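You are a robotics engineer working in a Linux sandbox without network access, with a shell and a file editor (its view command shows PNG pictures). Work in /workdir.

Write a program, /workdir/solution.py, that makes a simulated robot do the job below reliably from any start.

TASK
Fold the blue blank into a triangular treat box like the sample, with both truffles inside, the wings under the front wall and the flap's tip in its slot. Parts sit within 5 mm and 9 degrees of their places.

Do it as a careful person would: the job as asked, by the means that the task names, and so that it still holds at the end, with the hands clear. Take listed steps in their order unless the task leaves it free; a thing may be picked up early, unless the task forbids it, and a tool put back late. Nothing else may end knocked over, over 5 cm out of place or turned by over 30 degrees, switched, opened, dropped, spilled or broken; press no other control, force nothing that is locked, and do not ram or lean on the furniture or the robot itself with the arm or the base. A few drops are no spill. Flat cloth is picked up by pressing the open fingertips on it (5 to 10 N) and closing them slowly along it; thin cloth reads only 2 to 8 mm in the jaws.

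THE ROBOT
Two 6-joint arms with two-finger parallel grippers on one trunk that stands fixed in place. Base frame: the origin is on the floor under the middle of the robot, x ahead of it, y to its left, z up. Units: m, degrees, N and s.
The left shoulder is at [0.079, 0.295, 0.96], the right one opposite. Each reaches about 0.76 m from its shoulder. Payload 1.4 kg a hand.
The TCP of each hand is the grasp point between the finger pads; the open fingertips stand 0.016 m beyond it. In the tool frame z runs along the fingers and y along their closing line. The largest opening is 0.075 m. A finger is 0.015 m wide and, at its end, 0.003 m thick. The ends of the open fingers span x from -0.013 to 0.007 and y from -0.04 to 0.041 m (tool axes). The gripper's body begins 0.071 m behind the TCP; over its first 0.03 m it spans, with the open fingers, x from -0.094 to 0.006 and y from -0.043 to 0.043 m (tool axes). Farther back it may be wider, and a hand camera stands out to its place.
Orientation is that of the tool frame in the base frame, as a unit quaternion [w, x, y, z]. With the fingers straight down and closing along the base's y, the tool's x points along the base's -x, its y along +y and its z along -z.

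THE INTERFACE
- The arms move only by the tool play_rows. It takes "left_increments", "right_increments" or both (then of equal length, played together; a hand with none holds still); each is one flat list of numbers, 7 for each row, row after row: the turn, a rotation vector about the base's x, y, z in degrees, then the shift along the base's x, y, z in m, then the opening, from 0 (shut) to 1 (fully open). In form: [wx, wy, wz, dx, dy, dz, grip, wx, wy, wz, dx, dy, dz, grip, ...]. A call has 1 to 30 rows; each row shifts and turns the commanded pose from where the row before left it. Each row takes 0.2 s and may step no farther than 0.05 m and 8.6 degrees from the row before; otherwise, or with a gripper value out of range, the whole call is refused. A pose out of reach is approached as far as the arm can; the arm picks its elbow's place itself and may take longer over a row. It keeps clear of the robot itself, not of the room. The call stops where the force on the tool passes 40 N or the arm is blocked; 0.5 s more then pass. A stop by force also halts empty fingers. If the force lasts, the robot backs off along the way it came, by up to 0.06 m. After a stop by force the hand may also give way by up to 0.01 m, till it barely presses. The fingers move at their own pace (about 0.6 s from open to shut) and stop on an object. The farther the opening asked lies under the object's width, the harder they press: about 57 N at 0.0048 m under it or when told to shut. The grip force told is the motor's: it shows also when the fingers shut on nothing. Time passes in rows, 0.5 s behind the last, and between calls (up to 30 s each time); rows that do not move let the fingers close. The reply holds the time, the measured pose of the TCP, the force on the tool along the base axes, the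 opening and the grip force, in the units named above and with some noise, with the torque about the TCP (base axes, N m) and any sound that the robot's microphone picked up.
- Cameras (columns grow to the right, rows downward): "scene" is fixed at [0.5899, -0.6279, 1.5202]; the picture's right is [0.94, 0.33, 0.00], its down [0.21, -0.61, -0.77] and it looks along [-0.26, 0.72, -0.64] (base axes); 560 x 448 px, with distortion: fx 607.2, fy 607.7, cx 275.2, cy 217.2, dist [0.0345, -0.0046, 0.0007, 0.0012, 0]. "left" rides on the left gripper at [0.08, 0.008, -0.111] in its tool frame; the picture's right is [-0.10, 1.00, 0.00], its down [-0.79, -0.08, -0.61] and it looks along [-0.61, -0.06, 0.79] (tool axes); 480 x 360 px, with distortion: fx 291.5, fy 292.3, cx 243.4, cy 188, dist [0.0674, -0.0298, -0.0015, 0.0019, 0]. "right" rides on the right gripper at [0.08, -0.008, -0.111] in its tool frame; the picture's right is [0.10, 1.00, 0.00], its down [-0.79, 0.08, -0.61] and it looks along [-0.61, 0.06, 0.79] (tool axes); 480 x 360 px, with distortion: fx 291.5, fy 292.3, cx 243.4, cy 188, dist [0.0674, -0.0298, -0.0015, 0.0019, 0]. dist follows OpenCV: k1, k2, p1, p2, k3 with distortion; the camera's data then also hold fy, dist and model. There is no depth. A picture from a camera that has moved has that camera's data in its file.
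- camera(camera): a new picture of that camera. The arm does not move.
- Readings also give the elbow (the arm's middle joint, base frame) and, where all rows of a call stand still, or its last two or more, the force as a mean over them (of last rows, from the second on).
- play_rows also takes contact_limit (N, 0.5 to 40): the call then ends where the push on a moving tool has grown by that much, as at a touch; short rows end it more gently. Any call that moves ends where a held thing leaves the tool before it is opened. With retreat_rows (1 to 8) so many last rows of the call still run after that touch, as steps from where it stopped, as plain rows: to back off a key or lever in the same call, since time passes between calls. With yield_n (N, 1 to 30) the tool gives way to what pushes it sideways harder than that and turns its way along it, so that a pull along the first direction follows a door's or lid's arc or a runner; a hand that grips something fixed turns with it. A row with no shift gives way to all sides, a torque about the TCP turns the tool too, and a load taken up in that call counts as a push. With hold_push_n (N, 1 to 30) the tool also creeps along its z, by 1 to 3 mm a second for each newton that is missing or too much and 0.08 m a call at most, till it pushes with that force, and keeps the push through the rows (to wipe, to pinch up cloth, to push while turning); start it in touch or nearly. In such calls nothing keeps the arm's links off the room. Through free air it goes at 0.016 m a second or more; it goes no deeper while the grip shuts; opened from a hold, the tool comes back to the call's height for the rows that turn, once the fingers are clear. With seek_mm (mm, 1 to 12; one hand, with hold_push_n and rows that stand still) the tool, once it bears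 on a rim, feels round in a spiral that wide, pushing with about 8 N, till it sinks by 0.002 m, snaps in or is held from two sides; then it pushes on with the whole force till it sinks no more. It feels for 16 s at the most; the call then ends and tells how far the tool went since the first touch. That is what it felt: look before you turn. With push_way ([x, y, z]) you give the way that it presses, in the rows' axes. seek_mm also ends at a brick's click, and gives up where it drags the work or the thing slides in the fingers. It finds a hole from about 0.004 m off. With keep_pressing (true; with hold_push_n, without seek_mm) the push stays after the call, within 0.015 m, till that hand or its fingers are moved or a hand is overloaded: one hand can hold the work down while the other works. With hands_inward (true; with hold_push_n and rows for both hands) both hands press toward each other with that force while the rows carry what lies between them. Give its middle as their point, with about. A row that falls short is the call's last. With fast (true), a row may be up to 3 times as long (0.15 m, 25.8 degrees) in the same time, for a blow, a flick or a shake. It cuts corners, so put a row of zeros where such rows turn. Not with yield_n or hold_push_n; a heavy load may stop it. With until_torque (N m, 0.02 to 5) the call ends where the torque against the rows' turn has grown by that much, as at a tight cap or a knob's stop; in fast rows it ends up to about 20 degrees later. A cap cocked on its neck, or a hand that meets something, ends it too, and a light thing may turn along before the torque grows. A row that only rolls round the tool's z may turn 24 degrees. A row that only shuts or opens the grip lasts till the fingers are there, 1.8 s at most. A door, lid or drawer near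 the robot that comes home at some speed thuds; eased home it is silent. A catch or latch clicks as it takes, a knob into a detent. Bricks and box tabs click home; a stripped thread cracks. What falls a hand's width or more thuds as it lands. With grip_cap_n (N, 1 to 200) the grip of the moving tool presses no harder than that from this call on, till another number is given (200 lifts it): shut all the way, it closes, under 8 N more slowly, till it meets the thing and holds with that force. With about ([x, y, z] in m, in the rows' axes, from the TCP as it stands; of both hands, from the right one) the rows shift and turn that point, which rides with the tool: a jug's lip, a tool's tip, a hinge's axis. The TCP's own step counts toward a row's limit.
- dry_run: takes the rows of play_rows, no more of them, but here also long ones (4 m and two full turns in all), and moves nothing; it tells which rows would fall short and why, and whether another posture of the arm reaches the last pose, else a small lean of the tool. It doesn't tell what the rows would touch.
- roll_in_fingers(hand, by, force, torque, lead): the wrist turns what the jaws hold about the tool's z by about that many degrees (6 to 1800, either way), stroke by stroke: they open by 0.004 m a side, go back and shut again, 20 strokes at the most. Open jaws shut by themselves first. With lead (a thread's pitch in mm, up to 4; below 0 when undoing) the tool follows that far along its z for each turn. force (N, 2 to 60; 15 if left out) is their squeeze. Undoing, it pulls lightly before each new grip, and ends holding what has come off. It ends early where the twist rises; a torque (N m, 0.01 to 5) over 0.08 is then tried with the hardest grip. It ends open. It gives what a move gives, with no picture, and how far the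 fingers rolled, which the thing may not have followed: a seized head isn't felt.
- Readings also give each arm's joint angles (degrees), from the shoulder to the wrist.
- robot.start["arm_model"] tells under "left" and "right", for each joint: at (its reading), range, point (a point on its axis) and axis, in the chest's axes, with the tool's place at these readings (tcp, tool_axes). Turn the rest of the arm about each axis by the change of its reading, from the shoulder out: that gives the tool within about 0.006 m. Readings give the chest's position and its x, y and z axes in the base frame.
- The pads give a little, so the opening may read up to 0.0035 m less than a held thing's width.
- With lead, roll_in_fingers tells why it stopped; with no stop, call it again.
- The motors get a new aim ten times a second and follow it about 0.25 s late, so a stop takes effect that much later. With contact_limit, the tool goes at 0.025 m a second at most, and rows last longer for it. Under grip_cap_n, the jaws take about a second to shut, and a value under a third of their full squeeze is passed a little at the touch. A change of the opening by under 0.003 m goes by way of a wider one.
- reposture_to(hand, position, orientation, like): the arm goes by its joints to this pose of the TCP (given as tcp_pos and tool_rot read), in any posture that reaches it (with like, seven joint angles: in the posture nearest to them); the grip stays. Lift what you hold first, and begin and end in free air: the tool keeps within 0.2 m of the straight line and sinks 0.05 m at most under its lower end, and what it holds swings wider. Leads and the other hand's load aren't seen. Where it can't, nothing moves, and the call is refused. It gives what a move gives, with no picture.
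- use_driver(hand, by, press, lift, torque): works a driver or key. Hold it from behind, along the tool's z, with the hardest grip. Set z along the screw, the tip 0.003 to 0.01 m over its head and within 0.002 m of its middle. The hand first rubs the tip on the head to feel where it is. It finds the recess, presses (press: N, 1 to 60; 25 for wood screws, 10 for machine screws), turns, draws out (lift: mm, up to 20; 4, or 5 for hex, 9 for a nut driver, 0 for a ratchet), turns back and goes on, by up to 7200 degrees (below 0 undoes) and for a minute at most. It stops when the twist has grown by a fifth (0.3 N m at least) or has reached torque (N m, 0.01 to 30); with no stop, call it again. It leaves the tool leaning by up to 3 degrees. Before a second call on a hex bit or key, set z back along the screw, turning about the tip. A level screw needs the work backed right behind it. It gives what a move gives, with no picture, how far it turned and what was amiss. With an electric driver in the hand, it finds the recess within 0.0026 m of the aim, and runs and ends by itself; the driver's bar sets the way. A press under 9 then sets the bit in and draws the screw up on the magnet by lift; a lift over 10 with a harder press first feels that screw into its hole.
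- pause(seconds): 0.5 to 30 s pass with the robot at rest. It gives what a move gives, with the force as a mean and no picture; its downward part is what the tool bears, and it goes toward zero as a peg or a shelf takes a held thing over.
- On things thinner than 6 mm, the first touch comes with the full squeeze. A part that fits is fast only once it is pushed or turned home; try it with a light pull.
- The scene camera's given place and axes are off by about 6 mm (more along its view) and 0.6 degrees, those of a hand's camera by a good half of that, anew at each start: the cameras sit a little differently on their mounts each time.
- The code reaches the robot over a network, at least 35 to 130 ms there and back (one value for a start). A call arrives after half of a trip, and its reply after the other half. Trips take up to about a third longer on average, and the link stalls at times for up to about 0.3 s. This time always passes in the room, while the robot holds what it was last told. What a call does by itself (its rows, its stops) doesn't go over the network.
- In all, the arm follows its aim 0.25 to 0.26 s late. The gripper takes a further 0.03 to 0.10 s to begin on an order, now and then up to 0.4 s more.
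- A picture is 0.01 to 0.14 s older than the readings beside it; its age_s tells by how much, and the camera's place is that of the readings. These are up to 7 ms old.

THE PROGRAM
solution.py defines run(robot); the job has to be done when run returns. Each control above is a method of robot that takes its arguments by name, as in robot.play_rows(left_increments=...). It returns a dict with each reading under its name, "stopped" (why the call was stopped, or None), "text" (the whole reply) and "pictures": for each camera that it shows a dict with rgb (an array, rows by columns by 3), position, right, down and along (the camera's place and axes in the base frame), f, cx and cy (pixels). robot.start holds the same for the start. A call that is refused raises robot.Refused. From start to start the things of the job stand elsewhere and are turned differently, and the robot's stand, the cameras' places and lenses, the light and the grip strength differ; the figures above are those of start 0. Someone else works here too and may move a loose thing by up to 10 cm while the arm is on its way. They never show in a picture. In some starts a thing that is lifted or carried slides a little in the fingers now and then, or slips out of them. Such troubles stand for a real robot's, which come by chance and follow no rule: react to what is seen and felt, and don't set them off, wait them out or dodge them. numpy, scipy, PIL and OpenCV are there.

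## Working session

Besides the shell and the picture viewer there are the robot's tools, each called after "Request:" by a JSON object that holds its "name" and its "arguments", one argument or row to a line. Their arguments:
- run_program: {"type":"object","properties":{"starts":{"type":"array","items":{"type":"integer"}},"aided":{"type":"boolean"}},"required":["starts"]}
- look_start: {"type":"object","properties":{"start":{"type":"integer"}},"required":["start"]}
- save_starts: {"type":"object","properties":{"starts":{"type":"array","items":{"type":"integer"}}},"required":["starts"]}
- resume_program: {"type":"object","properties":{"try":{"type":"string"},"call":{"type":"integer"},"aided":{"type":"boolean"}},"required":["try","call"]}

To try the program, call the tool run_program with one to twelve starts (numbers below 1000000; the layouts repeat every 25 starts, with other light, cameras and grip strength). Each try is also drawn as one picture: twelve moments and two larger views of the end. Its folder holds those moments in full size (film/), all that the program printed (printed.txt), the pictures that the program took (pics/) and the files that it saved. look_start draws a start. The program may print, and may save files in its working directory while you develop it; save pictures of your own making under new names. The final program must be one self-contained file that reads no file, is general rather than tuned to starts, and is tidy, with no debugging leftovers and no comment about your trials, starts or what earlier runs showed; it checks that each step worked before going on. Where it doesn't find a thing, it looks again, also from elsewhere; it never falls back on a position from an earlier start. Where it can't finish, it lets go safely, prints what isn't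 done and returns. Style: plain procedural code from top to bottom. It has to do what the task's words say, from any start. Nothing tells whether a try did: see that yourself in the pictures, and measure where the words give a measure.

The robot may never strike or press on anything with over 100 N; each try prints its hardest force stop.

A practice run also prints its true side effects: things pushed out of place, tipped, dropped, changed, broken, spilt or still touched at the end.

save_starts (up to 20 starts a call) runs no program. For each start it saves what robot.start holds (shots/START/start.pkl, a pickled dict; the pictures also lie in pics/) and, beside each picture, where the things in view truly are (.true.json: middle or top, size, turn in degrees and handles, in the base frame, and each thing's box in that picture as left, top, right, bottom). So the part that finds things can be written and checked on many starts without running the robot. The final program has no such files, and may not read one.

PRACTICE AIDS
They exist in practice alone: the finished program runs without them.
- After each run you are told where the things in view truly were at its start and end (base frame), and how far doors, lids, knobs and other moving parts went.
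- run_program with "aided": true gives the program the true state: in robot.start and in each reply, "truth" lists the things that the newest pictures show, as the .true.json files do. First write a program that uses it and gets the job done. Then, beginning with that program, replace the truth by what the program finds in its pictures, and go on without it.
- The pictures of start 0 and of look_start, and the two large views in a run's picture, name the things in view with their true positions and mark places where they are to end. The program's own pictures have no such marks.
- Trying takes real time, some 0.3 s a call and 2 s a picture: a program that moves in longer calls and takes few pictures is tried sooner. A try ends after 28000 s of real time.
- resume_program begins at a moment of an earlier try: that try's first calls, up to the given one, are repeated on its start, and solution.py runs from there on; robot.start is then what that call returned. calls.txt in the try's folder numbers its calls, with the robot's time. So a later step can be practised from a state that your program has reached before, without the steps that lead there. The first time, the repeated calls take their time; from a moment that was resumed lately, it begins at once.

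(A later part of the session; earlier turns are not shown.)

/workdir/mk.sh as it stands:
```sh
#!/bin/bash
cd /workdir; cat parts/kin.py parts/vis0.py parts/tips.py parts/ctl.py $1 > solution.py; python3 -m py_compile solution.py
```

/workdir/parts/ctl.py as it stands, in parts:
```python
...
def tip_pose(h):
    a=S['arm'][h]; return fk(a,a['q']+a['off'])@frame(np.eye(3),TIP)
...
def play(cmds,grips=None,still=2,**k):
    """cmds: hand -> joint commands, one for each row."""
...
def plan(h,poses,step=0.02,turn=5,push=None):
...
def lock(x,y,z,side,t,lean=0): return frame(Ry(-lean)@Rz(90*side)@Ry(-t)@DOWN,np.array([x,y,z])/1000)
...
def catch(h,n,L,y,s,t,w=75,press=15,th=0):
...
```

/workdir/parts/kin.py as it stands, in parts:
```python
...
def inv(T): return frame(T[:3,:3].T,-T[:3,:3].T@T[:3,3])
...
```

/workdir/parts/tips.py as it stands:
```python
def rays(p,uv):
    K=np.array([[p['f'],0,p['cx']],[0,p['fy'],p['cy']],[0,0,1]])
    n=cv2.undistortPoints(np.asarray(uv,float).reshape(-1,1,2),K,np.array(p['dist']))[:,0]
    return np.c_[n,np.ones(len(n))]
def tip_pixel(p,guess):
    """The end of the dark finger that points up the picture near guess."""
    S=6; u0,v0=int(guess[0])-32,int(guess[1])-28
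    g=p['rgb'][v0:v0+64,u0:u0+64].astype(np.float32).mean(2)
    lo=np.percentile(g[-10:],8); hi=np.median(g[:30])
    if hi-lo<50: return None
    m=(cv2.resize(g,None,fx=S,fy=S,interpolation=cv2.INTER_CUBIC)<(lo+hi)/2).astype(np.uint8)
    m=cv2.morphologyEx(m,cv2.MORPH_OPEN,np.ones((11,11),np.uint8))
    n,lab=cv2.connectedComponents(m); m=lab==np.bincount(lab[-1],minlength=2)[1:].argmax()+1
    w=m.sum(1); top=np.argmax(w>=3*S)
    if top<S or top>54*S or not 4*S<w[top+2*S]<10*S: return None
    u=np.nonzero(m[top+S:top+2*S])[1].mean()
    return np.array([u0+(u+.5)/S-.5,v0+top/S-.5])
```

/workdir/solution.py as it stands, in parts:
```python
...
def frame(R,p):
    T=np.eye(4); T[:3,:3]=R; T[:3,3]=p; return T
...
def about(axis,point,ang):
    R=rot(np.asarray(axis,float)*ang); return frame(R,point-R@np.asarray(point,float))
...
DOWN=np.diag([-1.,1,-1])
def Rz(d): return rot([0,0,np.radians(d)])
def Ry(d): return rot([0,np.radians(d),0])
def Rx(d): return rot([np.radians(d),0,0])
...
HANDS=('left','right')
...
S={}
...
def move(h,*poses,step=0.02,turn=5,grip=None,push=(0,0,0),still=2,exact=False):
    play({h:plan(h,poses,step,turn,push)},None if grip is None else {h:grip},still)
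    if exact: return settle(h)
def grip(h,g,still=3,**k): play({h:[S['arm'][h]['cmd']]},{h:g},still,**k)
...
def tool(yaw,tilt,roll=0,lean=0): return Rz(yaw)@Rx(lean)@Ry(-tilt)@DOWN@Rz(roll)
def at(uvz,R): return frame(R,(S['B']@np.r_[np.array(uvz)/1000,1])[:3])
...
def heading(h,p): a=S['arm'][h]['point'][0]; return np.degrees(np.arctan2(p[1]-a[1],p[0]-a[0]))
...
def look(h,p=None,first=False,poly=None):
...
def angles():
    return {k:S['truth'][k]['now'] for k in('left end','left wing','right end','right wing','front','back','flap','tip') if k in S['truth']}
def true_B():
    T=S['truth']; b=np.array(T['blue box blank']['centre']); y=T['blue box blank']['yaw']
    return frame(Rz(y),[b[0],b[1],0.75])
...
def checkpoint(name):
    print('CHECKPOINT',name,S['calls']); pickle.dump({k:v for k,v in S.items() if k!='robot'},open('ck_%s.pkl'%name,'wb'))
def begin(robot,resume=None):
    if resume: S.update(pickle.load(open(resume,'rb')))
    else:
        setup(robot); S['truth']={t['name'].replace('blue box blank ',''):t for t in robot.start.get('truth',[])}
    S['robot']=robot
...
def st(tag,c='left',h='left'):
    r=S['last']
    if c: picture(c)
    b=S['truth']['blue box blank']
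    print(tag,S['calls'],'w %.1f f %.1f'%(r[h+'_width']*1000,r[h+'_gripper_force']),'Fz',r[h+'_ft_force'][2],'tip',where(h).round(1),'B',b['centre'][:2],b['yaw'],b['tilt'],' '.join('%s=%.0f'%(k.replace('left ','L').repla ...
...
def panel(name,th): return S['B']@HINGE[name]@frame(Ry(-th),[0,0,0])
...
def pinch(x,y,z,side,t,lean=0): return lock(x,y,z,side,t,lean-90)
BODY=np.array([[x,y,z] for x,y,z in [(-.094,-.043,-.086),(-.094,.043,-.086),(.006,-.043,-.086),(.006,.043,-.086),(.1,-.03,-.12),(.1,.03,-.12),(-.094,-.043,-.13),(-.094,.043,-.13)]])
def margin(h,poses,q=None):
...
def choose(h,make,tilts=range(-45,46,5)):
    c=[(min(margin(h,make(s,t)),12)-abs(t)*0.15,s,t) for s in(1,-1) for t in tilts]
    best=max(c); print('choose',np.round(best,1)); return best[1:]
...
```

Request:
{"name": "resume_program", "arguments": {
  "try": "runs/020_start17",
  "call": 41,
  "aided": true
}}

```text
start 17: the program crashed; ended at 59 s after 1 calls; force stops 0; side effects: none; picture: runs/021_start17/film.png
truly, at the start (base frame, m): blue box blank middle [0.421, 0.11, 0.751], turned 6.0 degrees; gold truffle middle [0.416, -0.143, 0.764], turned -86.0 degrees; gold truffle middle [0.423, -0.214, 0.764], turned -85.0 degrees; blue box blank left end middle [0.352, 0.104, 0.751], turned to 0.0 degrees (shut 90.0, open 0.0); blue box blank left wing middle [0.342, 0.076, 0.751], turned to 0.0 degrees (shut 90.0, open 0.0); blue box blank back middle [0.414, 0.181, 0.751], turned to 0.0 degrees (shut 120.0, open 0.0); blue box blank front middle [0.428, 0.042, 0.751], turned to 0.0 degrees (shut 120.0, open 0.0); blue box blank flap middle [0.408, 0.234, 0.751], turned to 0.0 degrees (shut 120.0, open 0.0); blue box blank right end middle [0.49, 0.118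, 0.751], turned to 0.0 degrees (shut 90.0, open 0.0); blue box blank tip middle [0.405, 0.265, 0.751], turned to 0.0 degrees (shut 90.0, open 0.0); blue box blank right wing middle [0.506, 0.093, 0.751], turned to 0.0 degrees (shut 90.0, open 0.0); ruler middle [0.42, -0.58, 0.751], turned -10.0 degrees; finished sample box middle [0.474, 0.365, 0.782], turned -92.0 degrees; truffle dish middle [0.42, -0.185, 0.754], turned -85.0 degrees; base of the mint box middle [0.673, 0.093, 0.774], turned to -0.0 degrees (shut 0.0, open 19.0); right side of the mint box middle [0.677, 0.058, 0.766], turned to 0.0 degrees (shut 0.0, open 19.0)
truly, at the end (base frame, m): blue box blank middle [0.421, 0.11, 0.751], turned 6.0 degrees; gold truffle middle [0.416, -0.143, 0.764], turned -86.0 degrees; gold truffle middle [0.423, -0.214, 0.764], turned -85.0 degrees; blue box blank front middle [0.428, 0.041, 0.755], turned to 7.7 degrees (shut 120.0, open 0.0); blue box blank left wing middle [0.342, 0.075, 0.751], turned to 0.0 degrees (shut 90.0, open 0.0); blue box blank right wing middle [0.506, 0.092, 0.751], turned to 0.0 degrees (shut 90.0, open 0.0); blue box blank left end middle [0.352, 0.103, 0.751], turned to 0.7 degrees (shut 90.0, open 0.0); blue box blank right end middle [0.49, 0.117, 0.751], turned to 0.5 degrees (shut 90.0, open 0.0); truffle dish middle [0.42, -0.185, 0.754], turned -85.0 degrees; blue box blank back middle [0.414, 0.181, 0.751], turned to 0.1 degrees (shut 120.0, open 0.0); blue box blank flap middle [0.409, 0.233, 0.751], turned to -0.0 degrees (shut 120.0, open 0.0); right side of the mint box middle [0.677, 0.058, 0.766], turned to 0.0 degrees (shut 0.0, open 19.0); base of the mint box middle [0.673, 0.093, 0.774], turned to -0.0 degrees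 (shut 0.0, open 19.0); blue box blank tip middle [0.406, 0.264, 0.751], turned to -0.0 degrees (shut 90.0, open 0.0); front of the mint box middle [0.696, 0.071, 0.78], turned to -0.0 degrees (shut 0.0, open 19.0); right front gusset of the mint box middle [0.697, 0.045, 0.767], turned to 0.0 degrees (shut 0.0, open -90.0)
truly, parts that move: blue box blank left end turns from 90 (shut) to 0 (open) degrees: 0 at the start, 0 to 0.7 on the way, 0.7 at the end; blue box blank left wing turns from 90 (shut) to 0 (open) degrees: 0 at the start, 0 to 0 on the way, 0 at the end; blue box blank back turns from 120 (shut) to 0 (open) degrees: 0 at the start, 0 to 0.1 on the way, 0.1 at the end; blue box blank front turns from 120 (shut) to 0 (open) degrees: 0 at the start, 0 to 29.7 on the way, 7.7 at the end; blue box blank flap turns from 120 (shut) to 0 (open) degrees: 0 at the start, 0 to 0 on the way, -0 at the end; blue box blank right end turns from 90 (shut) to 0 (open) degrees: 0 at the start, 0 to 0.5 on the way, 0.5 at the end; blue box blank tip turns from 90 (shut) to 0 (open) degrees: 0 at the start, 0 to 0 on the way, -0 at the end; blue box blank right wing turns from 90 (shut) to 0 (open) degrees: 0 at the start, 0 to 0 on the way, 0 at the end
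choose [ 6.  1. 40.]
Traceback (most recent call last):
  File "solution.py", line 286, in run
    move(h,panel(n,0)@pinch(95,y,40,s,t,45)); look(h)
    ~~~~^^^^^^^^^^^^^^^^^^^^^^^^^^^^^^^^^^^^
  File "solution.py", line 196, in move
    play({h:plan(h,poses,step,turn,push)},None if grip is None else {h:grip},still)
            ~~~~^^^^^^^^^^^^^^^^^^^^^^^^
  File "solution.py", line 176, in plan
    if bad: raise RuntimeError('out of reach %s %s'%(h,np.degrees(bad[-1]).round()))
            ^^^^^^^^^^^^^^^^^^^^^^^^^^^^^^^^^^^^^^^^^^^^^^^^^^^^^^^^^^^^^^^^^^^^^^^^
RuntimeError: out of reach left [ 57.  99.  -8. 109. 145.  56.]
```

```bash
cd /workdir; cat > mock.py <<'EOF'
"""kinematic dry run of solution.py: python mock.py"""
import runpy,sys,numpy as np
g=runpy.run_path('solution.py'); G=g['run'].__globals__; S=G['S']
def call(name,**k):
    S['calls']+=1
    if name=='play_rows':
        for h in G['HANDS']:
            if h+'_increments' in k:
                a=S['arm'][h]; a['q']=a['aim'].copy(); S['last'][h+'_width']=a['grip']*0.075; S['last'][h+'_gripper_force']=9
    return {'pictures':{'left':None,'right':None,'scene':None},'text':'mock'}
G['call']=call; G['look']=lambda *a,**k:None; G['checkpoint']=lambda n:None
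if len(sys.argv)<2: G['st']=lambda tag,*a,**k:print(tag,end='; ')
g['run'](None); print('MOCK OK')
EOF
cat > e3.py <<'EOF'
def run(robot):
    begin(robot,'/workdir/runs/020_start17/ck_lifted.pkl')
    n='front'; y=-15; a0=angles()[n]
    S['B']=true_B()
    move('left',at([0,0,120],tool(-30,15)),frame(tool(0,0),[0.33,0.33,0.95]))
    h='right'
    s,t=choose(h,lambda s,t:[panel(n,a)@pinch(45,y,0,s,t) for a in(45,90,145)]+[panel(n,0)@pinch(85,y,18,s,t,45)],range(-60,61,5))
    move(h,at([0,-150,120],tool(heading(h,S['B'][:3,3]),25)),grip=30/75)
    move(h,panel(n,0)@pinch(95,y,50,s,t,45)); look(h)
    move(h,panel(n,0)@pinch(85,y,14,s,t,45),exact=True); st('before',h,h)
    move(h,panel(n,0)@pinch(70,y,13,s,t,45),step=0.004); st('around',h,h)
    move(h,panel(n,30)@pinch(56,y,4,s,t,15),panel(n,45)@pinch(50,y,0,s,t),grip=20/75,step=0.005); grip(h,0); st('pinched',h,h)
    checkpoint('pinched')
    last=45
    for a in (70,90,105,120,135,145):
        move(h,*[panel(n,x)@pinch(50,y,0,s,t) for x in np.linspace(last,a,6)],push=(0,0,-1.5)); st('at %d'%a,h,h)
        move(h,panel(n,a-25)@pinch(50,y,0,s,t),grip=1); st('open',h,h)
        if a==120: call('pause',seconds=30); st('later',h,h)
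        last=angles()[n]; S['B']=true_B(); move(h,panel(n,max(45,last))@pinch(50,y,0,s,t)); grip(h,0); last=max(45,last)
EOF
./mk.sh e3.py; python mock.py 2>&1 | tail -5
```

```text
            ~~~~^^^^^^^^^^^^^^^^^^^^^^^^
  File "solution.py", line 176, in plan
    if bad: raise RuntimeError('out of reach %s %s'%(h,np.degrees(bad[-1]).round()))
            ^^^^^^^^^^^^^^^^^^^^^^^^^^^^^^^^^^^^^^^^^^^^^^^^^^^^^^^^^^^^^^^^^^^^^^^^
RuntimeError: out of reach right [ 70.  93.  14.  65. 166.  22.]
```

```bash
cd /workdir; python mock.py 2>&1 | head -8; cat > an6.py <<'EOF'
import runpy,numpy as np
g=runpy.run_path('solution.py'); G=g['run'].__globals__; globals().update(G)
begin(None,'/workdir/runs/020_start17/ck_lifted.pkl')
for h in HANDS:
    a=S['arm'][h]; print(h,np.degrees(a['range']).round().tolist(),np.degrees(a['off']).round(1)); print(a['point'].round(3).tolist(),a['axis'].round(2).tolist(),a['tool'][:3,3])
# reach map: radial distance r from J1, table height; tool direction: radial tilt (rows) x sideways lean (cols)
a=S['arm']['left']; h='left'
for lean in (0,30,45,60):
    print('lean',lean)
    for tilt in range(-40,71,10):
        ok=[]
        for r in np.arange(0.2,0.75,0.01):
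            hd=-25; p=np.r_[a['point'][0][:2]+r*np.array([np.cos(np.radians(hd)),np.sin(np.radians(hd))]),0.78]
            BODY[:]=0
            if margin(h,[frame(tool(hd,tilt,0,0)@np.eye(3),p) if lean==0 else frame(Rz(hd)@Ry(-tilt)@Rx(lean)@DOWN,p)])>4: ok.append(r)
        print('  tilt',tilt,(round(min(ok),2),round(max(ok),2)) if ok else None,end='')
    print()
EOF
python an6.py | sed 's/np.float64//g'
```

```text
choose [-35.5   1.   60. ]
before; around; pinched; at 70; open; at 90; open; at 105; open; at 120; open; later; at 135; open; Traceback (most recent call last):
  File "/workdir/mock.py", line 13, in <module>
    g['run'](None); print('MOCK OK')
    ~~~~~~~~^^^^^^
  File "solution.py", line 295, in run
    move(h,*[panel(n,x)@pinch(50,y,0,s,t) for x in np.linspace(last,a,6)],push=(0,0,-1.5)); st('at %d'%a,h,h)
    ~~~~^^^^^^^^^^^^^^^^^^^^^^^^^^^^^^^^^^^^^^^^^^^^^^^^^^^^^^^^^^^^^^^^^^^^^^^^^^^^^^^^^^
left [[-148.0, 173.0], [-88.0, 118.0], [2.0, 175.0], [-88.0, 88.0], [2.0, 178.0], [-118.0, 118.0]] [-0.6 -0.   0.4 -0.6 -0.2 -0.4]
[[0.06, 0.3, 0.919], [0.077, 0.289, 0.96], [0.143, 0.248, 1.212], [0.357, 0.113, 1.201], [0.39, 0.092, 1.127], [0.357, 0.113, 1.092]] [[0.0, 0.0, -1.0], [0.53, 0.85, 0.0], [0.53, 0.85, 0.0], [0.53, 0.85, 0.0], [0.85, -0.53, 0.01], [-0.01, 0.0, 1.0]] [0.3146 0.1138 0.9602]
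right [[-148.0, 173.0], [-88.0, 118.0], [2.0, 175.0], [-88.0, 88.0], [2.0, 178.0], [-118.0, 118.0]] [-1.6  0.1  1.  -0.3 -2.8  0.6]
[[0.06, -0.3, 0.919], [0.076, -0.312, 0.96], [0.095, -0.327, 1.223], [0.295, -0.478, 1.198], [0.326, -0.502, 1.124], [0.294, -0.478, 1.089]] [[0.0, 0.0, 1.0], [0.6, 0.8, 0.0], [0.6, 0.8, 0.0], [0.6, 0.8, 0.0], [-0.8, 0.6, 0.01], [-0.01, -0.01, -1.0]] [ 0.2491 -0.4783  0.9583]
lean 0
  tilt -40 ((0.2), (0.26))  tilt -30 ((0.2), (0.32))  tilt -20 ((0.2), (0.37))  tilt -10 ((0.2), (0.43))  tilt 0 ((0.2), (0.48))  tilt 10 ((0.2), (0.52))  tilt 20 ((0.2), (0.57))  tilt 30 ((0.2), (0.61))  tilt 40 ((0.24), (0.64))  tilt 50 ((0.29), (0.63))  tilt 60 ((0.32), (0.64))  tilt 70 ((0.41), (0.71))
lean 30
  tilt -40 ((0.2), (0.25))  tilt -30 ((0.2), (0.31))  tilt -20 ((0.2), (0.36))  tilt -10 ((0.2), (0.42))  tilt 0 ((0.2), (0.46))  tilt 10 ((0.2), (0.51))  tilt 20 ((0.2), (0.54))  tilt 30 ((0.2), (0.59))  tilt 40 ((0.2), (0.63))  tilt 50 ((0.2), (0.63))  tilt 60 ((0.26), (0.64))  tilt 70 ((0.32), (0.62))
lean 45
  tilt -40 ((0.2), (0.24))  tilt -30 ((0.2), (0.29))  tilt -20 ((0.2), (0.34))  tilt -10 ((0.2), (0.39))  tilt 0 ((0.2), (0.44))  tilt 10 ((0.2), (0.48))  tilt 20 ((0.2), (0.52))  tilt 30 ((0.2), (0.56))  tilt 40 ((0.2), (0.59))  tilt 50 ((0.2), (0.62))  tilt 60 ((0.2), (0.64))  tilt 70 ((0.2), (0.68))
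lean 60
  tilt -40 ((0.2), (0.22))  tilt -30 ((0.2), (0.25))  tilt -20 ((0.2), (0.29))  tilt -10 ((0.2), (0.34))  tilt 0 ((0.2), (0.39))  tilt 10 ((0.2), (0.44))  tilt 20 ((0.2), (0.48))  tilt 30 ((0.2), (0.51))  tilt 40 ((0.2), (0.54))  tilt 50 ((0.2), (0.57))  tilt 60 ((0.23), (0.59))  tilt 70 ((0.28), (0.63))
```

```bash
cd /workdir
cat > e3.py <<'EOF'
def run(robot):
    begin(robot,'/workdir/runs/020_start17/ck_lifted.pkl')
    n='front'; y=-15; a0=angles()[n]
    S['B']=true_B()
    move('left',at([0,0,120],tool(-30,15)),frame(tool(0,0),[0.33,0.33,0.95]))
    h='right'
    s,t=choose(h,lambda s,t:[panel(n,a)@pinch(45,y,0,s,t) for a in(45,90)]+[panel(n,0)@pinch(85,y,18,s,t,45)],range(-60,61,5))
    move(h,at([0,-150,120],tool(heading(h,S['B'][:3,3]),25)),grip=30/75)
    move(h,panel(n,0)@pinch(95,y,50,s,t,45)); look(h)
    move(h,panel(n,0)@pinch(85,y,14,s,t,45),exact=True); st('before',h,h)
    move(h,panel(n,0)@pinch(70,y,13,s,t,45),step=0.004); st('around',h,h)
    move(h,panel(n,30)@pinch(56,y,4,s,t,15),panel(n,45)@pinch(50,y,0,s,t),grip=20/75,step=0.005); grip(h,0); st('pinched',h,h)
    checkpoint('pinched')
    last=45; B0=S['B'].copy()
    for a in (70,90,105,120,135,148):
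        if a==105:
            c=at([0,-35,0],DOWN)[:3,3]; S['B']=frame(np.eye(3),[-0.02,-0.03,0])@about([0,0,1],c,np.radians(38))@S['B']
            move(h,panel(n,last)@pinch(50,y,0,s,t)); st('turned',h,h)
        move(h,*[panel(n,x)@pinch(50,y,0,s,t) for x in np.linspace(last,a,6)],push=(0,0,-1.5)); st('at %d'%a,h,h)
        move(h,panel(n,a-25)@pinch(50,y,0,s,t),grip=1); st('open',h,h)
        if a==120: call('pause',seconds=30); st('later',h,h)
        last=max(45,angles()[n] if robot else a-35)
        if robot: S['B']=true_B()
        move(h,panel(n,last)@pinch(50,y,0,s,t)); grip(h,0)
EOF
./mk.sh e3.py; python mock.py 2>&1 | grep -v '^ '
```

```text
choose [10.5  1.  10. ]
before; around; pinched; at 70; open; at 90; open; turned; at 105; open; at 120; open; later; at 135; open; Traceback (most recent call last):
RuntimeError: out of reach right [ 69.  92.  11.  94. 149.  27.]
```

```bash
cd /workdir; sed -i 's/\[-0.02,-0.03,0\]/[-0.04,-0.05,0]/; s/np.radians(38)/np.radians(48)/' e3.py; ./mk.sh e3.py; python mock.py 2>&1 | grep -v '^ '
```

```text
choose [10.5  1.  10. ]
before; around; pinched; at 70; open; at 90; open; turned; at 105; open; at 120; open; later; at 135; open; at 148; open; MOCK OK
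```

Request:
{"name": "resume_program", "arguments": {
  "try": "runs/020_start17",
  "call": 41,
  "aided": true
}}

```text
start 17: the program crashed; ended at 109 s after 33 calls; force stops 0; side effects: none; picture: runs/022_start17/film.png
truly, at the start (base frame, m): blue box blank middle [0.421, 0.11, 0.751], turned 6.0 degrees; gold truffle middle [0.416, -0.143, 0.764], turned -86.0 degrees; gold truffle middle [0.423, -0.214, 0.764], turned -85.0 degrees; blue box blank left end middle [0.352, 0.104, 0.751], turned to 0.0 degrees (shut 90.0, open 0.0); blue box blank left wing middle [0.342, 0.076, 0.751], turned to 0.0 degrees (shut 90.0, open 0.0); blue box blank back middle [0.414, 0.181, 0.751], turned to 0.0 degrees (shut 120.0, open 0.0); blue box blank front middle [0.428, 0.042, 0.751], turned to 0.0 degrees (shut 120.0, open 0.0); blue box blank flap middle [0.408, 0.234, 0.751], turned to 0.0 degrees (shut 120.0, open 0.0); blue box blank right end middle [0.49, 0.118, 0.751], turned to 0.0 degrees (shut 90.0, open 0.0); blue box blank tip middle [0.405, 0.265, 0.751], turned to 0.0 degrees (shut 90.0, open 0.0); blue box blank right wing middle [0.506, 0.093, 0.751], turned to 0.0 degrees (shut 90.0, open 0.0); ruler middle [0.42, -0.58, 0.751], turned -10.0 degrees; finished sample box middle [0.474, 0.365, 0.782], turned -92.0 degrees; truffle dish middle [0.42, -0.185, 0.754], turned -85.0 degrees; base of the mint box middle [0.673, 0.093, 0.774], turned to -0.0 degrees (shut 0.0, open 19.0); right side of the mint box middle [0.677, 0.058, 0.766], turned to 0.0 degrees (shut 0.0, open 19.0)
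truly, at the end (base frame, m): blue box blank middle [0.417, 0.157, 0.751], turned 4.0 degrees; gold truffle middle [0.416, -0.143, 0.764], turned -86.0 degrees; gold truffle middle [0.423, -0.214, 0.764], turned -85.0 degrees; blue box blank front middle [0.423, 0.089, 0.756], turned to 8.4 degrees (shut 120.0, open 0.0); blue box blank left wing middle [0.337, 0.125, 0.751], turned to 0.0 degrees (shut 90.0, open 0.0); blue box blank left end middle [0.348, 0.152, 0.751], turned to 0.6 degrees (shut 90.0, open 0.0); blue box blank right wing middle [0.502, 0.137, 0.751], turned to 0.0 degrees (shut 90.0, open 0.0); blue box blank right end middle [0.486, 0.163, 0.751], turned to 0.5 degrees (shut 90.0, open 0.0); blue box blank back middle [0.412, 0.228, 0.751], turned to 0.4 degrees (shut 120.0, open 0.0); blue box blank flap middle [0.408, 0.281, 0.751], turned to 0.0 degrees (shut 120.0, open 0.0); blue box blank tip middle [0.406, 0.312, 0.752], turned to 0.0 degrees (shut 90.0, open 0.0); truffle dish middle [0.42, -0.185, 0.754], turned -85.0 degrees; finished sample box middle [0.474, 0.365, 0.782], turned -92.0 degrees; right side of the mint box middle [0.677, 0.058, 0.766], turned to 0.0 degrees (shut 0.0, open 19.0); right back gusset of the mint box middle [0.693, 0.048, 0.75], turned to -0.1 degrees (shut 0.0, open 90.0); front of the mint box middle [0.696, 0.071, 0.78], turned to -0.0 degrees (shut 0.0, open 19.0)
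truly, parts that move: blue box blank left end turns from 90 (shut) to 0 (open) degrees: 0 at the start, 0 to 0.7 on the way, 0.6 at the end; blue box blank left wing turns from 90 (shut) to 0 (open) degrees: 0 at the start, 0 to 0 on the way, 0 at the end; blue box blank back turns from 120 (shut) to 0 (open) degrees: 0 at the start, 0 to 0.4 on the way, 0.4 at the end; blue box blank front turns from 120 (shut) to 0 (open) degrees: 0 at the start, 0 to 8.4 on the way, 8.4 at the end; blue box blank flap turns from 120 (shut) to 0 (open) degrees: 0 at the start, 0 to 0 on the way, 0 at the end; blue box blank right end turns from 90 (shut) to 0 (open) degrees: 0 at the start, 0 to 0.5 on the way, 0.5 at the end; blue box blank tip turns from 90 (shut) to 0 (open) degrees: 0 at the start, 0 to 0 on the way, 0 at the end; blue box blank right wing turns from 90 (shut) to 0 (open) degrees: 0 at the start, 0 to 0 on the way, 0 at the end
choose [10.5  1.  10. ]
right look 45 124 0.67 tip [ -15.  -127.    55.8] jump [-0.5  2.5  3.9]
before 49 w 30.0 f 0.1 Fz 0.8 tip [ -15.2 -119.6   14.8] B [0.421, 0.11] 6.0 0 front=8
around 51 w 30.0 f 0.0 Fz 3.0 tip [ -15.4 -105.2   15.3] B [0.421, 0.11] 6.0 0 front=8
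pinched 54 w 0.0 f 46.7 Fz -2.7 tip [-17.9 -71.9  31.1] B [0.421, 0.112] 6.0 0 front=8
CHECKPOINT pinched 54
at 70 56 w 0.0 f 45.8 Fz 1.0 tip [-20.3 -54.9  43.1] B [0.421, 0.112] 6.0 0 front=8
open 58 w 74.5 f 0.0 Fz 1.7 tip [-11.8 -70.6  37.4] B [0.421, 0.115] 5.0 0 front=8
at 90 62 w 0.0 f 46.2 Fz -0.5 tip [-17.7 -36.3  48.1] B [0.42, 0.126] 5.0 0 front=8
open 64 w 74.8 f 0.0 Fz -1.3 tip [-13.3 -57.8  42.7] B [0.42, 0.126] 5.0 0 front=8
turned 68 w 0.0 f 44.8 Fz 2.0 tip [-14.8 -68.3  39.3] B [0.419, 0.143] 5.0 0 front=8
at 105 70 w 0.0 f 44.8 Fz 1.2 tip [-18.1 -19.4  41.8] B [0.419, 0.143] 5.0 0 front=8
open 72 w 75.0 f 0.1 Fz -0.2 tip [-17.2 -45.5  51.8] B [0.419, 0.143] 5.0 0 front=8
Traceback (most recent call last):
  File "solution.py", line 298, in run
    move(h,*[panel(n,x)@pinch(50,y,0,s,t) for x in np.linspace(last,a,6)],push=(0,0,-1.5)); st('at %d'%a,h,h)
    ~~~~^^^^^^^^^^^^^^^^^^^^^^^^^^^^^^^^^^^^^^^^^^^^^^^^^^^^^^^^^^^^^^^^^^^^^^^^^^^^^^^^^^
  File "solution.py", line 196, in move
    play({h:plan(h,poses,step,turn,push)},None if grip is None else {h:grip},still)
            ~~~~^^^^^^^^^^^^^^^^^^^^^^^^
  File "solution.py", line 176, in plan
    if bad: raise RuntimeError('out of reach %s %s'%(h,np.degrees(bad[-1]).round()))
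            ^^^^^^^^^^^^^^^^^^^^^^^^^^^^^^^^^^^^^^^^^^^^^^^^^^^^^^^^^^^^^^^^^^^^^^^^
RuntimeError: out of reach right [ 57.  74.  34.  88. 118.  51.]
```

```bash
cd /workdir; cat >> parts/ctl.py <<'EOF'
def under(x,y,z,s,t,lean,w):
    T=pinch(x,y,z,s,t,lean); T[:3,3]-=Ry(90-lean)@[w/2000,0,0]; return T
EOF
python - <<'EOF'
s=open('e3.py').read()
a=s.index("    move(h,panel(n,0)@pinch(95"); b=s.index("    checkpoint('pinched')")
s=s[:a]+"""    move(h,panel(n,0)@under(80,y,30,s,t,45,24),grip=24/75); look(h)
    move(h,panel(n,0)@under(76,y,8,s,t,45,24),exact=True)
    move(h,panel(n,0)@under(76,y,2,s,t,45,24),push=(0,0,-1)); st('before',h,h)
    move(h,panel(n,0)@under(60,y,3.5,s,t,45,24),step=0.004); st('around',h,h)
    play({h:plan(h,[panel(n,a)@under(x,y,0,s,t,45-a,w) for a,x,w in((15,55,20),(25,52,16),(35,50,12),(45,50,8))],0.05,8)},{h:np.array([20,16,12,8])/75}); st('up',h,h)
    move(h,panel(n,45)@pinch(50,y,0,s,t),grip=0); st('pinched',h,h)
    if angles()[n]<30 and robot: return
"""+s[b:]
open('e3.py','w').write(s)
EOF
./mk.sh e3.py; python mock.py 2>&1 | grep -v '^ '
```

```text
choose [10.5  1.  10. ]
before; around; up; pinched; at 70; open; at 90; open; turned; at 105; open; at 120; open; later; at 135; open; at 148; open; MOCK OK
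```

Request:
{"name": "resume_program", "arguments": {
  "try": "runs/020_start17",
  "call": 41,
  "aided": true
}}

```text
start 17: the program ran to its end; ended at 79 s after 17 calls; force stops 0; side effects: none; picture: runs/023_start17/film.png
truly, at the start (base frame, m): blue box blank middle [0.421, 0.11, 0.751], turned 6.0 degrees; gold truffle middle [0.416, -0.143, 0.764], turned -86.0 degrees; gold truffle middle [0.423, -0.214, 0.764], turned -85.0 degrees; blue box blank left end middle [0.352, 0.104, 0.751], turned to 0.0 degrees (shut 90.0, open 0.0); blue box blank left wing middle [0.342, 0.076, 0.751], turned to 0.0 degrees (shut 90.0, open 0.0); blue box blank back middle [0.414, 0.181, 0.751], turned to 0.0 degrees (shut 120.0, open 0.0); blue box blank front middle [0.428, 0.042, 0.751], turned to 0.0 degrees (shut 120.0, open 0.0); blue box blank flap middle [0.408, 0.234, 0.751], turned to 0.0 degrees (shut 120.0, open 0.0); blue box blank right end middle [0.49, 0.118, 0.751], turned to 0.0 degrees (shut 90.0, open 0.0); blue box blank tip middle [0.405, 0.265, 0.751], turned to 0.0 degrees (shut 90.0, open 0.0); blue box blank right wing middle [0.506, 0.093, 0.751], turned to 0.0 degrees (shut 90.0, open 0.0); ruler middle [0.42, -0.58, 0.751], turned -10.0 degrees; finished sample box middle [0.474, 0.365, 0.782], turned -92.0 degrees; truffle dish middle [0.42, -0.185, 0.754], turned -85.0 degrees; base of the mint box middle [0.673, 0.093, 0.774], turned to -0.0 degrees (shut 0.0, open 19.0); right side of the mint box middle [0.677, 0.058, 0.766], turned to 0.0 degrees (shut 0.0, open 19.0)
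truly, at the end (base frame, m): blue box blank middle [0.42, 0.123, 0.751], turned 4.0 degrees; gold truffle middle [0.416, -0.143, 0.764], turned -86.0 degrees; gold truffle middle [0.423, -0.214, 0.764], turned -85.0 degrees; blue box blank front middle [0.425, 0.055, 0.756], turned to 8.1 degrees (shut 120.0, open 0.0); blue box blank left wing middle [0.34, 0.092, 0.751], turned to 0.0 degrees (shut 90.0, open 0.0); blue box blank left end middle [0.351, 0.119, 0.751], turned to 0.7 degrees (shut 90.0, open 0.0); blue box blank right wing middle [0.504, 0.102, 0.751], turned to 0.0 degrees (shut 90.0, open 0.0); blue box blank right end middle [0.489, 0.128, 0.751], turned to 0.5 degrees (shut 90.0, open 0.0); blue box blank back middle [0.416, 0.194, 0.751], turned to 0.2 degrees (shut 120.0, open 0.0); truffle dish middle [0.42, -0.185, 0.754], turned -85.0 degrees; blue box blank flap middle [0.412, 0.247, 0.751], turned to -0.0 degrees (shut 120.0, open 0.0); blue box blank tip middle [0.41, 0.278, 0.751], turned to 0.0 degrees (shut 90.0, open 0.0); finished sample box middle [0.474, 0.365, 0.782], turned -92.0 degrees; right side of the mint box middle [0.677, 0.058, 0.766], turned to 0.0 degrees (shut 0.0, open 19.0); right back gusset of the mint box middle [0.693, 0.048, 0.75], turned to -0.1 degrees (shut 0.0, open 90.0); right front gusset of the mint box middle [0.697, 0.045, 0.767], turned to 0.0 degrees (shut 0.0, open -90.0)
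truly, parts that move: blue box blank left end turns from 90 (shut) to 0 (open) degrees: 0 at the start, 0 to 0.7 on the way, 0.7 at the end; blue box blank left wing turns from 90 (shut) to 0 (open) degrees: 0 at the start, 0 to 0 on the way, 0 at the end; blue box blank back turns from 120 (shut) to 0 (open) degrees: 0 at the start, 0 to 0.2 on the way, 0.2 at the end; blue box blank front turns from 120 (shut) to 0 (open) degrees: 0 at the start, 0 to 8.1 on the way, 8.1 at the end; blue box blank flap turns from 120 (shut) to 0 (open) degrees: 0 at the start, 0 to 0 on the way, -0 at the end; blue box blank right end turns from 90 (shut) to 0 (open) degrees: 0 at the start, 0 to 0.5 on the way, 0.5 at the end; blue box blank tip turns from 90 (shut) to 0 (open) degrees: 0 at the start, 0 to 0 on the way, 0 at the end; blue box blank right wing turns from 90 (shut) to 0 (open) degrees: 0 at the start, 0 to 0 on the way, 0 at the end
choose [10.5  1.  10. ]
right look 45 120 0.49 tip [ -13.7 -103.3   43.7] jump [0.5 2.4 2.6]
before 52 w 23.9 f 0.0 Fz 3.1 tip [ -15.5 -103.3    9.9] B [0.421, 0.11] 6.0 0 front=8
around 54 w 23.9 f 0.2 Fz 2.3 tip [-14.9 -86.5  14.4] B [0.422, 0.112] 6.0 0 front=8
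up 56 w 8.0 f 0.0 Fz -3.1 tip [-18.5 -68.9  34.3] B [0.42, 0.123] 4.0 0 front=8
pinched 58 w 0.0 f 46.2 Fz -3.0 tip [-14.4 -70.7  35.1] B [0.42, 0.123] 4.0 0 front=8
```

```bash
cd /workdir
python - <<'EOF'
s=open('e3.py').read()
a=s.index("    move('left',at([0,0,120]")
s=s[:a]+"""    h='left'; s,t=1,0; G['look0']=look; G['look']=lambda *a,**k:None
    w=catch(h,n,67.5,y,s,t)
    move(h,*[panel(n,x)@lock(67-w/2,y,0.5,s,t) for x in range(7,57,7)],turn=8,push=(0,0,-14),still=0); st('top')
    move(h,panel(n,56)@lock(68-w/2+4,y,4,s,t),grip=1); move(h,panel(n,56)@lock(68-w/2+8,y,30,s,t)); st('off')
    a0=angles()[n] if robot else 25; S['B']=true_B()
"""+s[a:]
a=s.index("    move(h,panel(n,0)@under(80"); b=s.index("    if angles()[n]<30")
s=s[:a]+"""    move(h,panel(n,a0)@pinch(85,y,0,s,t,45-a0),grip=40/75)
    move(h,panel(n,a0)@pinch(50,y,4,s,t,45-a0),exact=True); st('around',h,h)
    move(h,panel(n,45)@pinch(50,y,0,s,t),grip=0); st('pinched',h,h)
"""+s[b:]
open('e3.py','w').write("G=globals()\n"+s)
EOF
./mk.sh e3.py; python mock.py 2>&1 | grep -v '^ '
```

```text
down; step 0; top; off; choose [10.5  1.  10. ]
around; pinched; at 70; open; at 90; open; turned; at 105; open; at 120; open; later; at 135; open; at 148; open; MOCK OK
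```

Request:
{"name": "resume_program", "arguments": {
  "try": "runs/020_start17",
  "call": 41,
  "aided": true
}}

```text
start 17: the program crashed; ended at 101 s after 31 calls; force stops 0; side effects: wedge front is still touched; picture: runs/024_start17/film.png
truly, at the start (base frame, m): blue box blank middle [0.421, 0.11, 0.751], turned 6.0 degrees; gold truffle middle [0.416, -0.143, 0.764], turned -86.0 degrees; gold truffle middle [0.423, -0.214, 0.764], turned -85.0 degrees; blue box blank left end middle [0.352, 0.104, 0.751], turned to 0.0 degrees (shut 90.0, open 0.0); blue box blank left wing middle [0.342, 0.076, 0.751], turned to 0.0 degrees (shut 90.0, open 0.0); blue box blank back middle [0.414, 0.181, 0.751], turned to 0.0 degrees (shut 120.0, open 0.0); blue box blank front middle [0.428, 0.042, 0.751], turned to 0.0 degrees (shut 120.0, open 0.0); blue box blank flap middle [0.408, 0.234, 0.751], turned to 0.0 degrees (shut 120.0, open 0.0); blue box blank right end middle [0.49, 0.118, 0.751], turned to 0.0 degrees (shut 90.0, open 0.0); blue box blank tip middle [0.405, 0.265, 0.751], turned to 0.0 degrees (shut 90.0, open 0.0); blue box blank right wing middle [0.506, 0.093, 0.751], turned to 0.0 degrees (shut 90.0, open 0.0); ruler middle [0.42, -0.58, 0.751], turned -10.0 degrees; finished sample box middle [0.474, 0.365, 0.782], turned -92.0 degrees; truffle dish middle [0.42, -0.185, 0.754], turned -85.0 degrees; base of the mint box middle [0.673, 0.093, 0.774], turned to -0.0 degrees (shut 0.0, open 19.0); right side of the mint box middle [0.677, 0.058, 0.766], turned to 0.0 degrees (shut 0.0, open 19.0)
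truly, at the end (base frame, m): blue box blank middle [0.419, 0.15, 0.751], turned 5.0 degrees; gold truffle middle [0.416, -0.143, 0.764], turned -86.0 degrees; gold truffle middle [0.423, -0.214, 0.764], turned -85.0 degrees; blue box blank front middle [0.424, 0.091, 0.775], turned to 44.6 degrees (shut 120.0, open 0.0); blue box blank left wing middle [0.339, 0.116, 0.751], turned to 0.8 degrees (shut 90.0, open 0.0); blue box blank left end middle [0.35, 0.144, 0.751], turned to 1.0 degrees (shut 90.0, open 0.0); blue box blank right wing middle [0.503, 0.132, 0.753], turned to 0.4 degrees (shut 90.0, open 0.0); blue box blank right end middle [0.488, 0.157, 0.752], turned to 0.5 degrees (shut 90.0, open 0.0); blue box blank back middle [0.412, 0.221, 0.751], turned to 0.2 degrees (shut 120.0, open 0.0); blue box blank flap middle [0.407, 0.274, 0.752], turned to 0.2 degrees (shut 120.0, open 0.0); blue box blank tip middle [0.405, 0.305, 0.752], turned to 0.2 degrees (shut 90.0, open 0.0); finished sample box middle [0.474, 0.365, 0.782], turned -92.0 degrees; truffle dish middle [0.42, -0.185, 0.754], turned -85.0 degrees; right side of the mint box middle [0.677, 0.058, 0.766], turned to 0.0 degrees (shut 0.0, open 19.0); front of the mint box middle [0.696, 0.071, 0.78], turned to -0.0 degrees (shut 0.0, open 19.0); right back gusset of the mint box middle [0.693, 0.048, 0.75], turned to -0.1 degrees (shut 0.0, open 90.0)
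truly, parts that move: blue box blank left end turns from 90 (shut) to 0 (open) degrees: 0 at the start, 0 to 1.2 on the way, 1 at the end; blue box blank left wing turns from 90 (shut) to 0 (open) degrees: 0 at the start, 0 to 0.8 on the way, 0.8 at the end; blue box blank back turns from 120 (shut) to 0 (open) degrees: 0 at the start, 0 to 1 on the way, 0.2 at the end; blue box blank front turns from 120 (shut) to 0 (open) degrees: 0 at the start, 0 to 68.4 on the way, 44.6 at the end; blue box blank flap turns from 120 (shut) to 0 (open) degrees: 0 at the start, 0 to 0.2 on the way, 0.2 at the end; blue box blank right end turns from 90 (shut) to 0 (open) degrees: 0 at the start, 0 to 0.6 on the way, 0.5 at the end; blue box blank tip turns from 90 (shut) to 0 (open) degrees: 0 at the start, 0 to 0.2 on the way, 0.2 at the end; blue box blank right wing turns from 90 (shut) to 0 (open) degrees: 0 at the start, 0 to 0.4 on the way, 0.4 at the end
down 48 w 74.5 f 0.1 Fz 14.9 tip [-13.5 -68.9  -1.1] B [0.421, 0.11] 6.0 0 front=8
step 0 49 w 71.8 f 1.1 Fz 14.5 tip [-13.5 -69.2  -1.1] B [0.421, 0.108] 6.0 0 front=8
step 1 51 w 69.3 f 2.6 Fz 12.3 tip [-12.2 -67.9  -0.2] B [0.421, 0.108] 6.0 0 front=8
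step 2 53 w 66.8 f 8.8 Fz 11.8 tip [-12.1 -67.8  -0.1] B [0.421, 0.108] 6.0 0 front=8
top 55 w 64.3 f 0.1 Fz 17.2 tip [-12.9 -49.1  25.9] B [0.421, 0.109] 6.0 0 front=12
off 58 w 75.0 f 0.1 Fz -3.2 tip [-14.1 -33.9  52.4] B [0.421, 0.109] 6.0 0 front=12
choose [10.5  1.  10. ]
around 64 w 39.9 f 0.1 Fz 2.9 tip [-15.3 -82.7  15.1] B [0.421, 0.109] 6.0 0 front=12
pinched 66 w 0.4 f 59.9 Fz -3.3 tip [-12.8 -68.3  38.8] B [0.423, 0.118] 6.0 0 front=44
CHECKPOINT pinched 66
at 70 68 w 0.4 f 60.0 Fz 1.9 tip [-14.4 -48.3  52.2] B [0.422, 0.118] 6.0 1 front=68
open 70 w 75.0 f 0.0 Fz 2.1 tip [-12.3 -70.8  36.9] B [0.419, 0.142] 5.0 0 front=32
Traceback (most recent call last):
  File "solution.py", line 306, in run
    move(h,*[panel(n,x)@pinch(50,y,0,s,t) for x in np.linspace(last,a,6)],push=(0,0,-1.5)); st('at %d'%a,h,h)
    ~~~~^^^^^^^^^^^^^^^^^^^^^^^^^^^^^^^^^^^^^^^^^^^^^^^^^^^^^^^^^^^^^^^^^^^^^^^^^^^^^^^^^^
  File "solution.py", line 196, in move
    play({h:plan(h,poses,step,turn,push)},None if grip is None else {h:grip},still)
            ~~~~^^^^^^^^^^^^^^^^^^^^^^^^
  File "solution.py", line 176, in plan
    if bad: raise RuntimeError('out of reach %s %s'%(h,np.degrees(bad[-1]).round()))
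            ^^^^^^^^^^^^^^^^^^^^^^^^^^^^^^^^^^^^^^^^^^^^^^^^^^^^^^^^^^^^^^^^^^^^^^^^
RuntimeError: out of reach right [ 50.  90.  -9.  92. 100.  42.]
```

```bash
cd /workdir
cat > e3.py <<'EOF'
def run(robot):
    begin(robot,'/workdir/runs/024_start17/ck_pinched.pkl')
    n='front'; y=-15; h='right'; s,t=1,10
    S['B']=true_B(); G=inv(panel(n,44))@tip_pose(h); print(G)
    c=at([0,-35,0],DOWN)[:3,3]; S['B']=frame(np.eye(3),[-0.04,-0.06,0])@about([0,0,1],c,np.radians(48))@S['B']
    move(h,panel(n,45)@G); st('turned',h,h); last=45
    for a in (70,90,105,120,135,148,120):
        move(h,*[panel(n,x)@G for x in np.linspace(last,a,8)],push=(0,0,-1.5)); st('at %d'%a,h,h)
        if a==120: call('pause',seconds=30)
        last=0.66*(max(a,S.setdefault('top',0))-18.4); S['top']=max(a,S['top']); last=max(last,40)
        move(h,*[panel(n,x)@G for x in np.linspace(a,last,6)]); grip(h,28/75); st('open',h,h)
        if a==105: call('pause',seconds=30); st('later',h,h)
        grip(h,0)
EOF
./mk.sh e3.py; python mock.py 2>&1 | grep -v '^ '
```

```text
[[-0.1712 -0.0028 -0.9852  0.0568]
Traceback (most recent call last):
RuntimeError: out of reach right [ 27.  87.  11.  96.  49. -31.]
```

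Request:
{"name": "resume_program", "arguments": {
  "try": "runs/024_start17",
  "call": 66,
  "aided": true
}}

```text
start 17: the program crashed; ended at 92 s after 0 calls; force stops 0; side effects: wedge front is still touched; picture: runs/025_start17/film.png
truly, at the start (base frame, m): blue box blank middle [0.421, 0.11, 0.751], turned 6.0 degrees; gold truffle middle [0.416, -0.143, 0.764], turned -86.0 degrees; gold truffle middle [0.423, -0.214, 0.764], turned -85.0 degrees; blue box blank left end middle [0.352, 0.104, 0.751], turned to 0.0 degrees (shut 90.0, open 0.0); blue box blank left wing middle [0.342, 0.076, 0.751], turned to 0.0 degrees (shut 90.0, open 0.0); blue box blank back middle [0.414, 0.181, 0.751], turned to 0.0 degrees (shut 120.0, open 0.0); blue box blank front middle [0.428, 0.042, 0.751], turned to 0.0 degrees (shut 120.0, open 0.0); blue box blank flap middle [0.408, 0.234, 0.751], turned to 0.0 degrees (shut 120.0, open 0.0); blue box blank right end middle [0.49, 0.118, 0.751], turned to 0.0 degrees (shut 90.0, open 0.0); blue box blank tip middle [0.405, 0.265, 0.751], turned to 0.0 degrees (shut 90.0, open 0.0); blue box blank right wing middle [0.506, 0.093, 0.751], turned to 0.0 degrees (shut 90.0, open 0.0); ruler middle [0.42, -0.58, 0.751], turned -10.0 degrees; finished sample box middle [0.474, 0.365, 0.782], turned -92.0 degrees; truffle dish middle [0.42, -0.185, 0.754], turned -85.0 degrees; base of the mint box middle [0.673, 0.093, 0.774], turned to -0.0 degrees (shut 0.0, open 19.0); right side of the mint box middle [0.677, 0.058, 0.766], turned to 0.0 degrees (shut 0.0, open 19.0)
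truly, at the end (base frame, m): blue box blank middle [0.423, 0.118, 0.751], turned 6.0 degrees; gold truffle middle [0.416, -0.143, 0.764], turned -86.0 degrees; gold truffle middle [0.423, -0.214, 0.764], turned -85.0 degrees; blue box blank front middle [0.429, 0.059, 0.774], turned to 44.0 degrees (shut 120.0, open 0.0); blue box blank left wing middle [0.344, 0.083, 0.752], turned to 0.5 degrees (shut 90.0, open 0.0); blue box blank left end middle [0.354, 0.111, 0.751], turned to 1.2 degrees (shut 90.0, open 0.0); blue box blank right wing middle [0.507, 0.101, 0.751], turned to 0.1 degrees (shut 90.0, open 0.0); blue box blank right end middle [0.491, 0.126, 0.751], turned to 0.5 degrees (shut 90.0, open 0.0); blue box blank back middle [0.415, 0.189, 0.751], turned to 1.0 degrees (shut 120.0, open 0.0); blue box blank flap middle [0.409, 0.241, 0.752], turned to 0.1 degrees (shut 120.0, open 0.0); truffle dish middle [0.42, -0.185, 0.754], turned -85.0 degrees; blue box blank tip middle [0.406, 0.273, 0.753], turned to 0.0 degrees (shut 90.0, open 0.0); finished sample box middle [0.474, 0.365, 0.782], turned -92.0 degrees; right side of the mint box middle [0.677, 0.058, 0.766], turned to 0.0 degrees (shut 0.0, open 19.0); base of the mint box middle [0.673, 0.093, 0.774], turned to -0.0 degrees (shut 0.0, open 19.0); right back gusset of the mint box middle [0.693, 0.048, 0.75], turned to -0.1 degrees (shut 0.0, open 90.0)
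truly, parts that move: blue box blank left end turns from 90 (shut) to 0 (open) degrees: 0 at the start, 0 to 1.2 on the way, 1.2 at the end; blue box blank left wing turns from 90 (shut) to 0 (open) degrees: 0 at the start, 0 to 0.5 on the way, 0.5 at the end; blue box blank back turns from 120 (shut) to 0 (open) degrees: 0 at the start, 0 to 1 on the way, 1 at the end; blue box blank front turns from 120 (shut) to 0 (open) degrees: 0 at the start, 0 to 44 on the way, 44 at the end; blue box blank flap turns from 120 (shut) to 0 (open) degrees: 0 at the start, 0 to 0.1 on the way, 0.1 at the end; blue box blank right end turns from 90 (shut) to 0 (open) degrees: 0 at the start, 0 to 0.6 on the way, 0.5 at the end; blue box blank tip turns from 90 (shut) to 0 (open) degrees: 0 at the start, 0 to 0 on the way, 0 at the end; blue box blank right wing turns from 90 (shut) to 0 (open) degrees: 0 at the start, 0 to 0.1 on the way, 0.1 at the end
[[-0.1712 -0.0028 -0.9852  0.0568]
 [-0.9852 -0.0039  0.1712 -0.0158]
 [-0.0043  1.     -0.0021 -0.0017]
 [ 0.      0.      0.      1.    ]]
Traceback (most recent call last):
  File "solution.py", line 287, in run
    move(h,panel(n,45)@G); st('turned',h,h); last=45
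    ~~~~^^^^^^^^^^^^^^^^^
  File "solution.py", line 196, in move
    play({h:plan(h,poses,step,turn,push)},None if grip is None else {h:grip},still)
            ~~~~^^^^^^^^^^^^^^^^^^^^^^^^
  File "solution.py", line 176, in plan
    if bad: raise RuntimeError('out of reach %s %s'%(h,np.degrees(bad[-1]).round()))
            ^^^^^^^^^^^^^^^^^^^^^^^^^^^^^^^^^^^^^^^^^^^^^^^^^^^^^^^^^^^^^^^^^^^^^^^^
RuntimeError: out of reach right [ 27.  87.  11.  96.  49. -31.]
```

```bash
cd /workdir; cat > e3.py <<'EOF'
def run(robot):
    begin(robot,'/workdir/runs/024_start17/ck_pinched.pkl')
    n='front'; y=-15; h='right'; s,t=1,10
    S['B']=B0=true_B(); G=inv(panel(n,44))@tip_pose(h); c=at([0,-35,0],DOWN)[:3,3]
    def P(x):
        k=np.clip((x-45)/75,0,1); S['B']=frame(np.eye(3),np.array([-0.045,-0.075,0])*k)@about([0,0,1],c,np.radians(48*k))@B0
        return panel(n,x)@G
    last=45
    for a in (70,90,105,120,135,148,120):
        move(h,*[P(x) for x in np.linspace(last,a,8)],push=(0,0,-1.5)); st('at %d'%a,h,h)
        if a==120: call('pause',seconds=30)
        last=0.66*(max(a,S.setdefault('top',0))-18.4); S['top']=max(a,S['top']); last=max(last,42)
        move(h,*[P(x) for x in np.linspace(a,last,8)]); grip(h,28/75); st('open',h,h)
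        if a==105: call('pause',seconds=30); st('later',h,h)
        grip(h,0)
EOF
./mk.sh e3.py; python mock.py 2>&1 | grep -v '^ '
```

```text
at 70; open; at 90; open; at 105; open; later; at 120; open; at 135; open; at 148; open; at 120; open; MOCK OK
```

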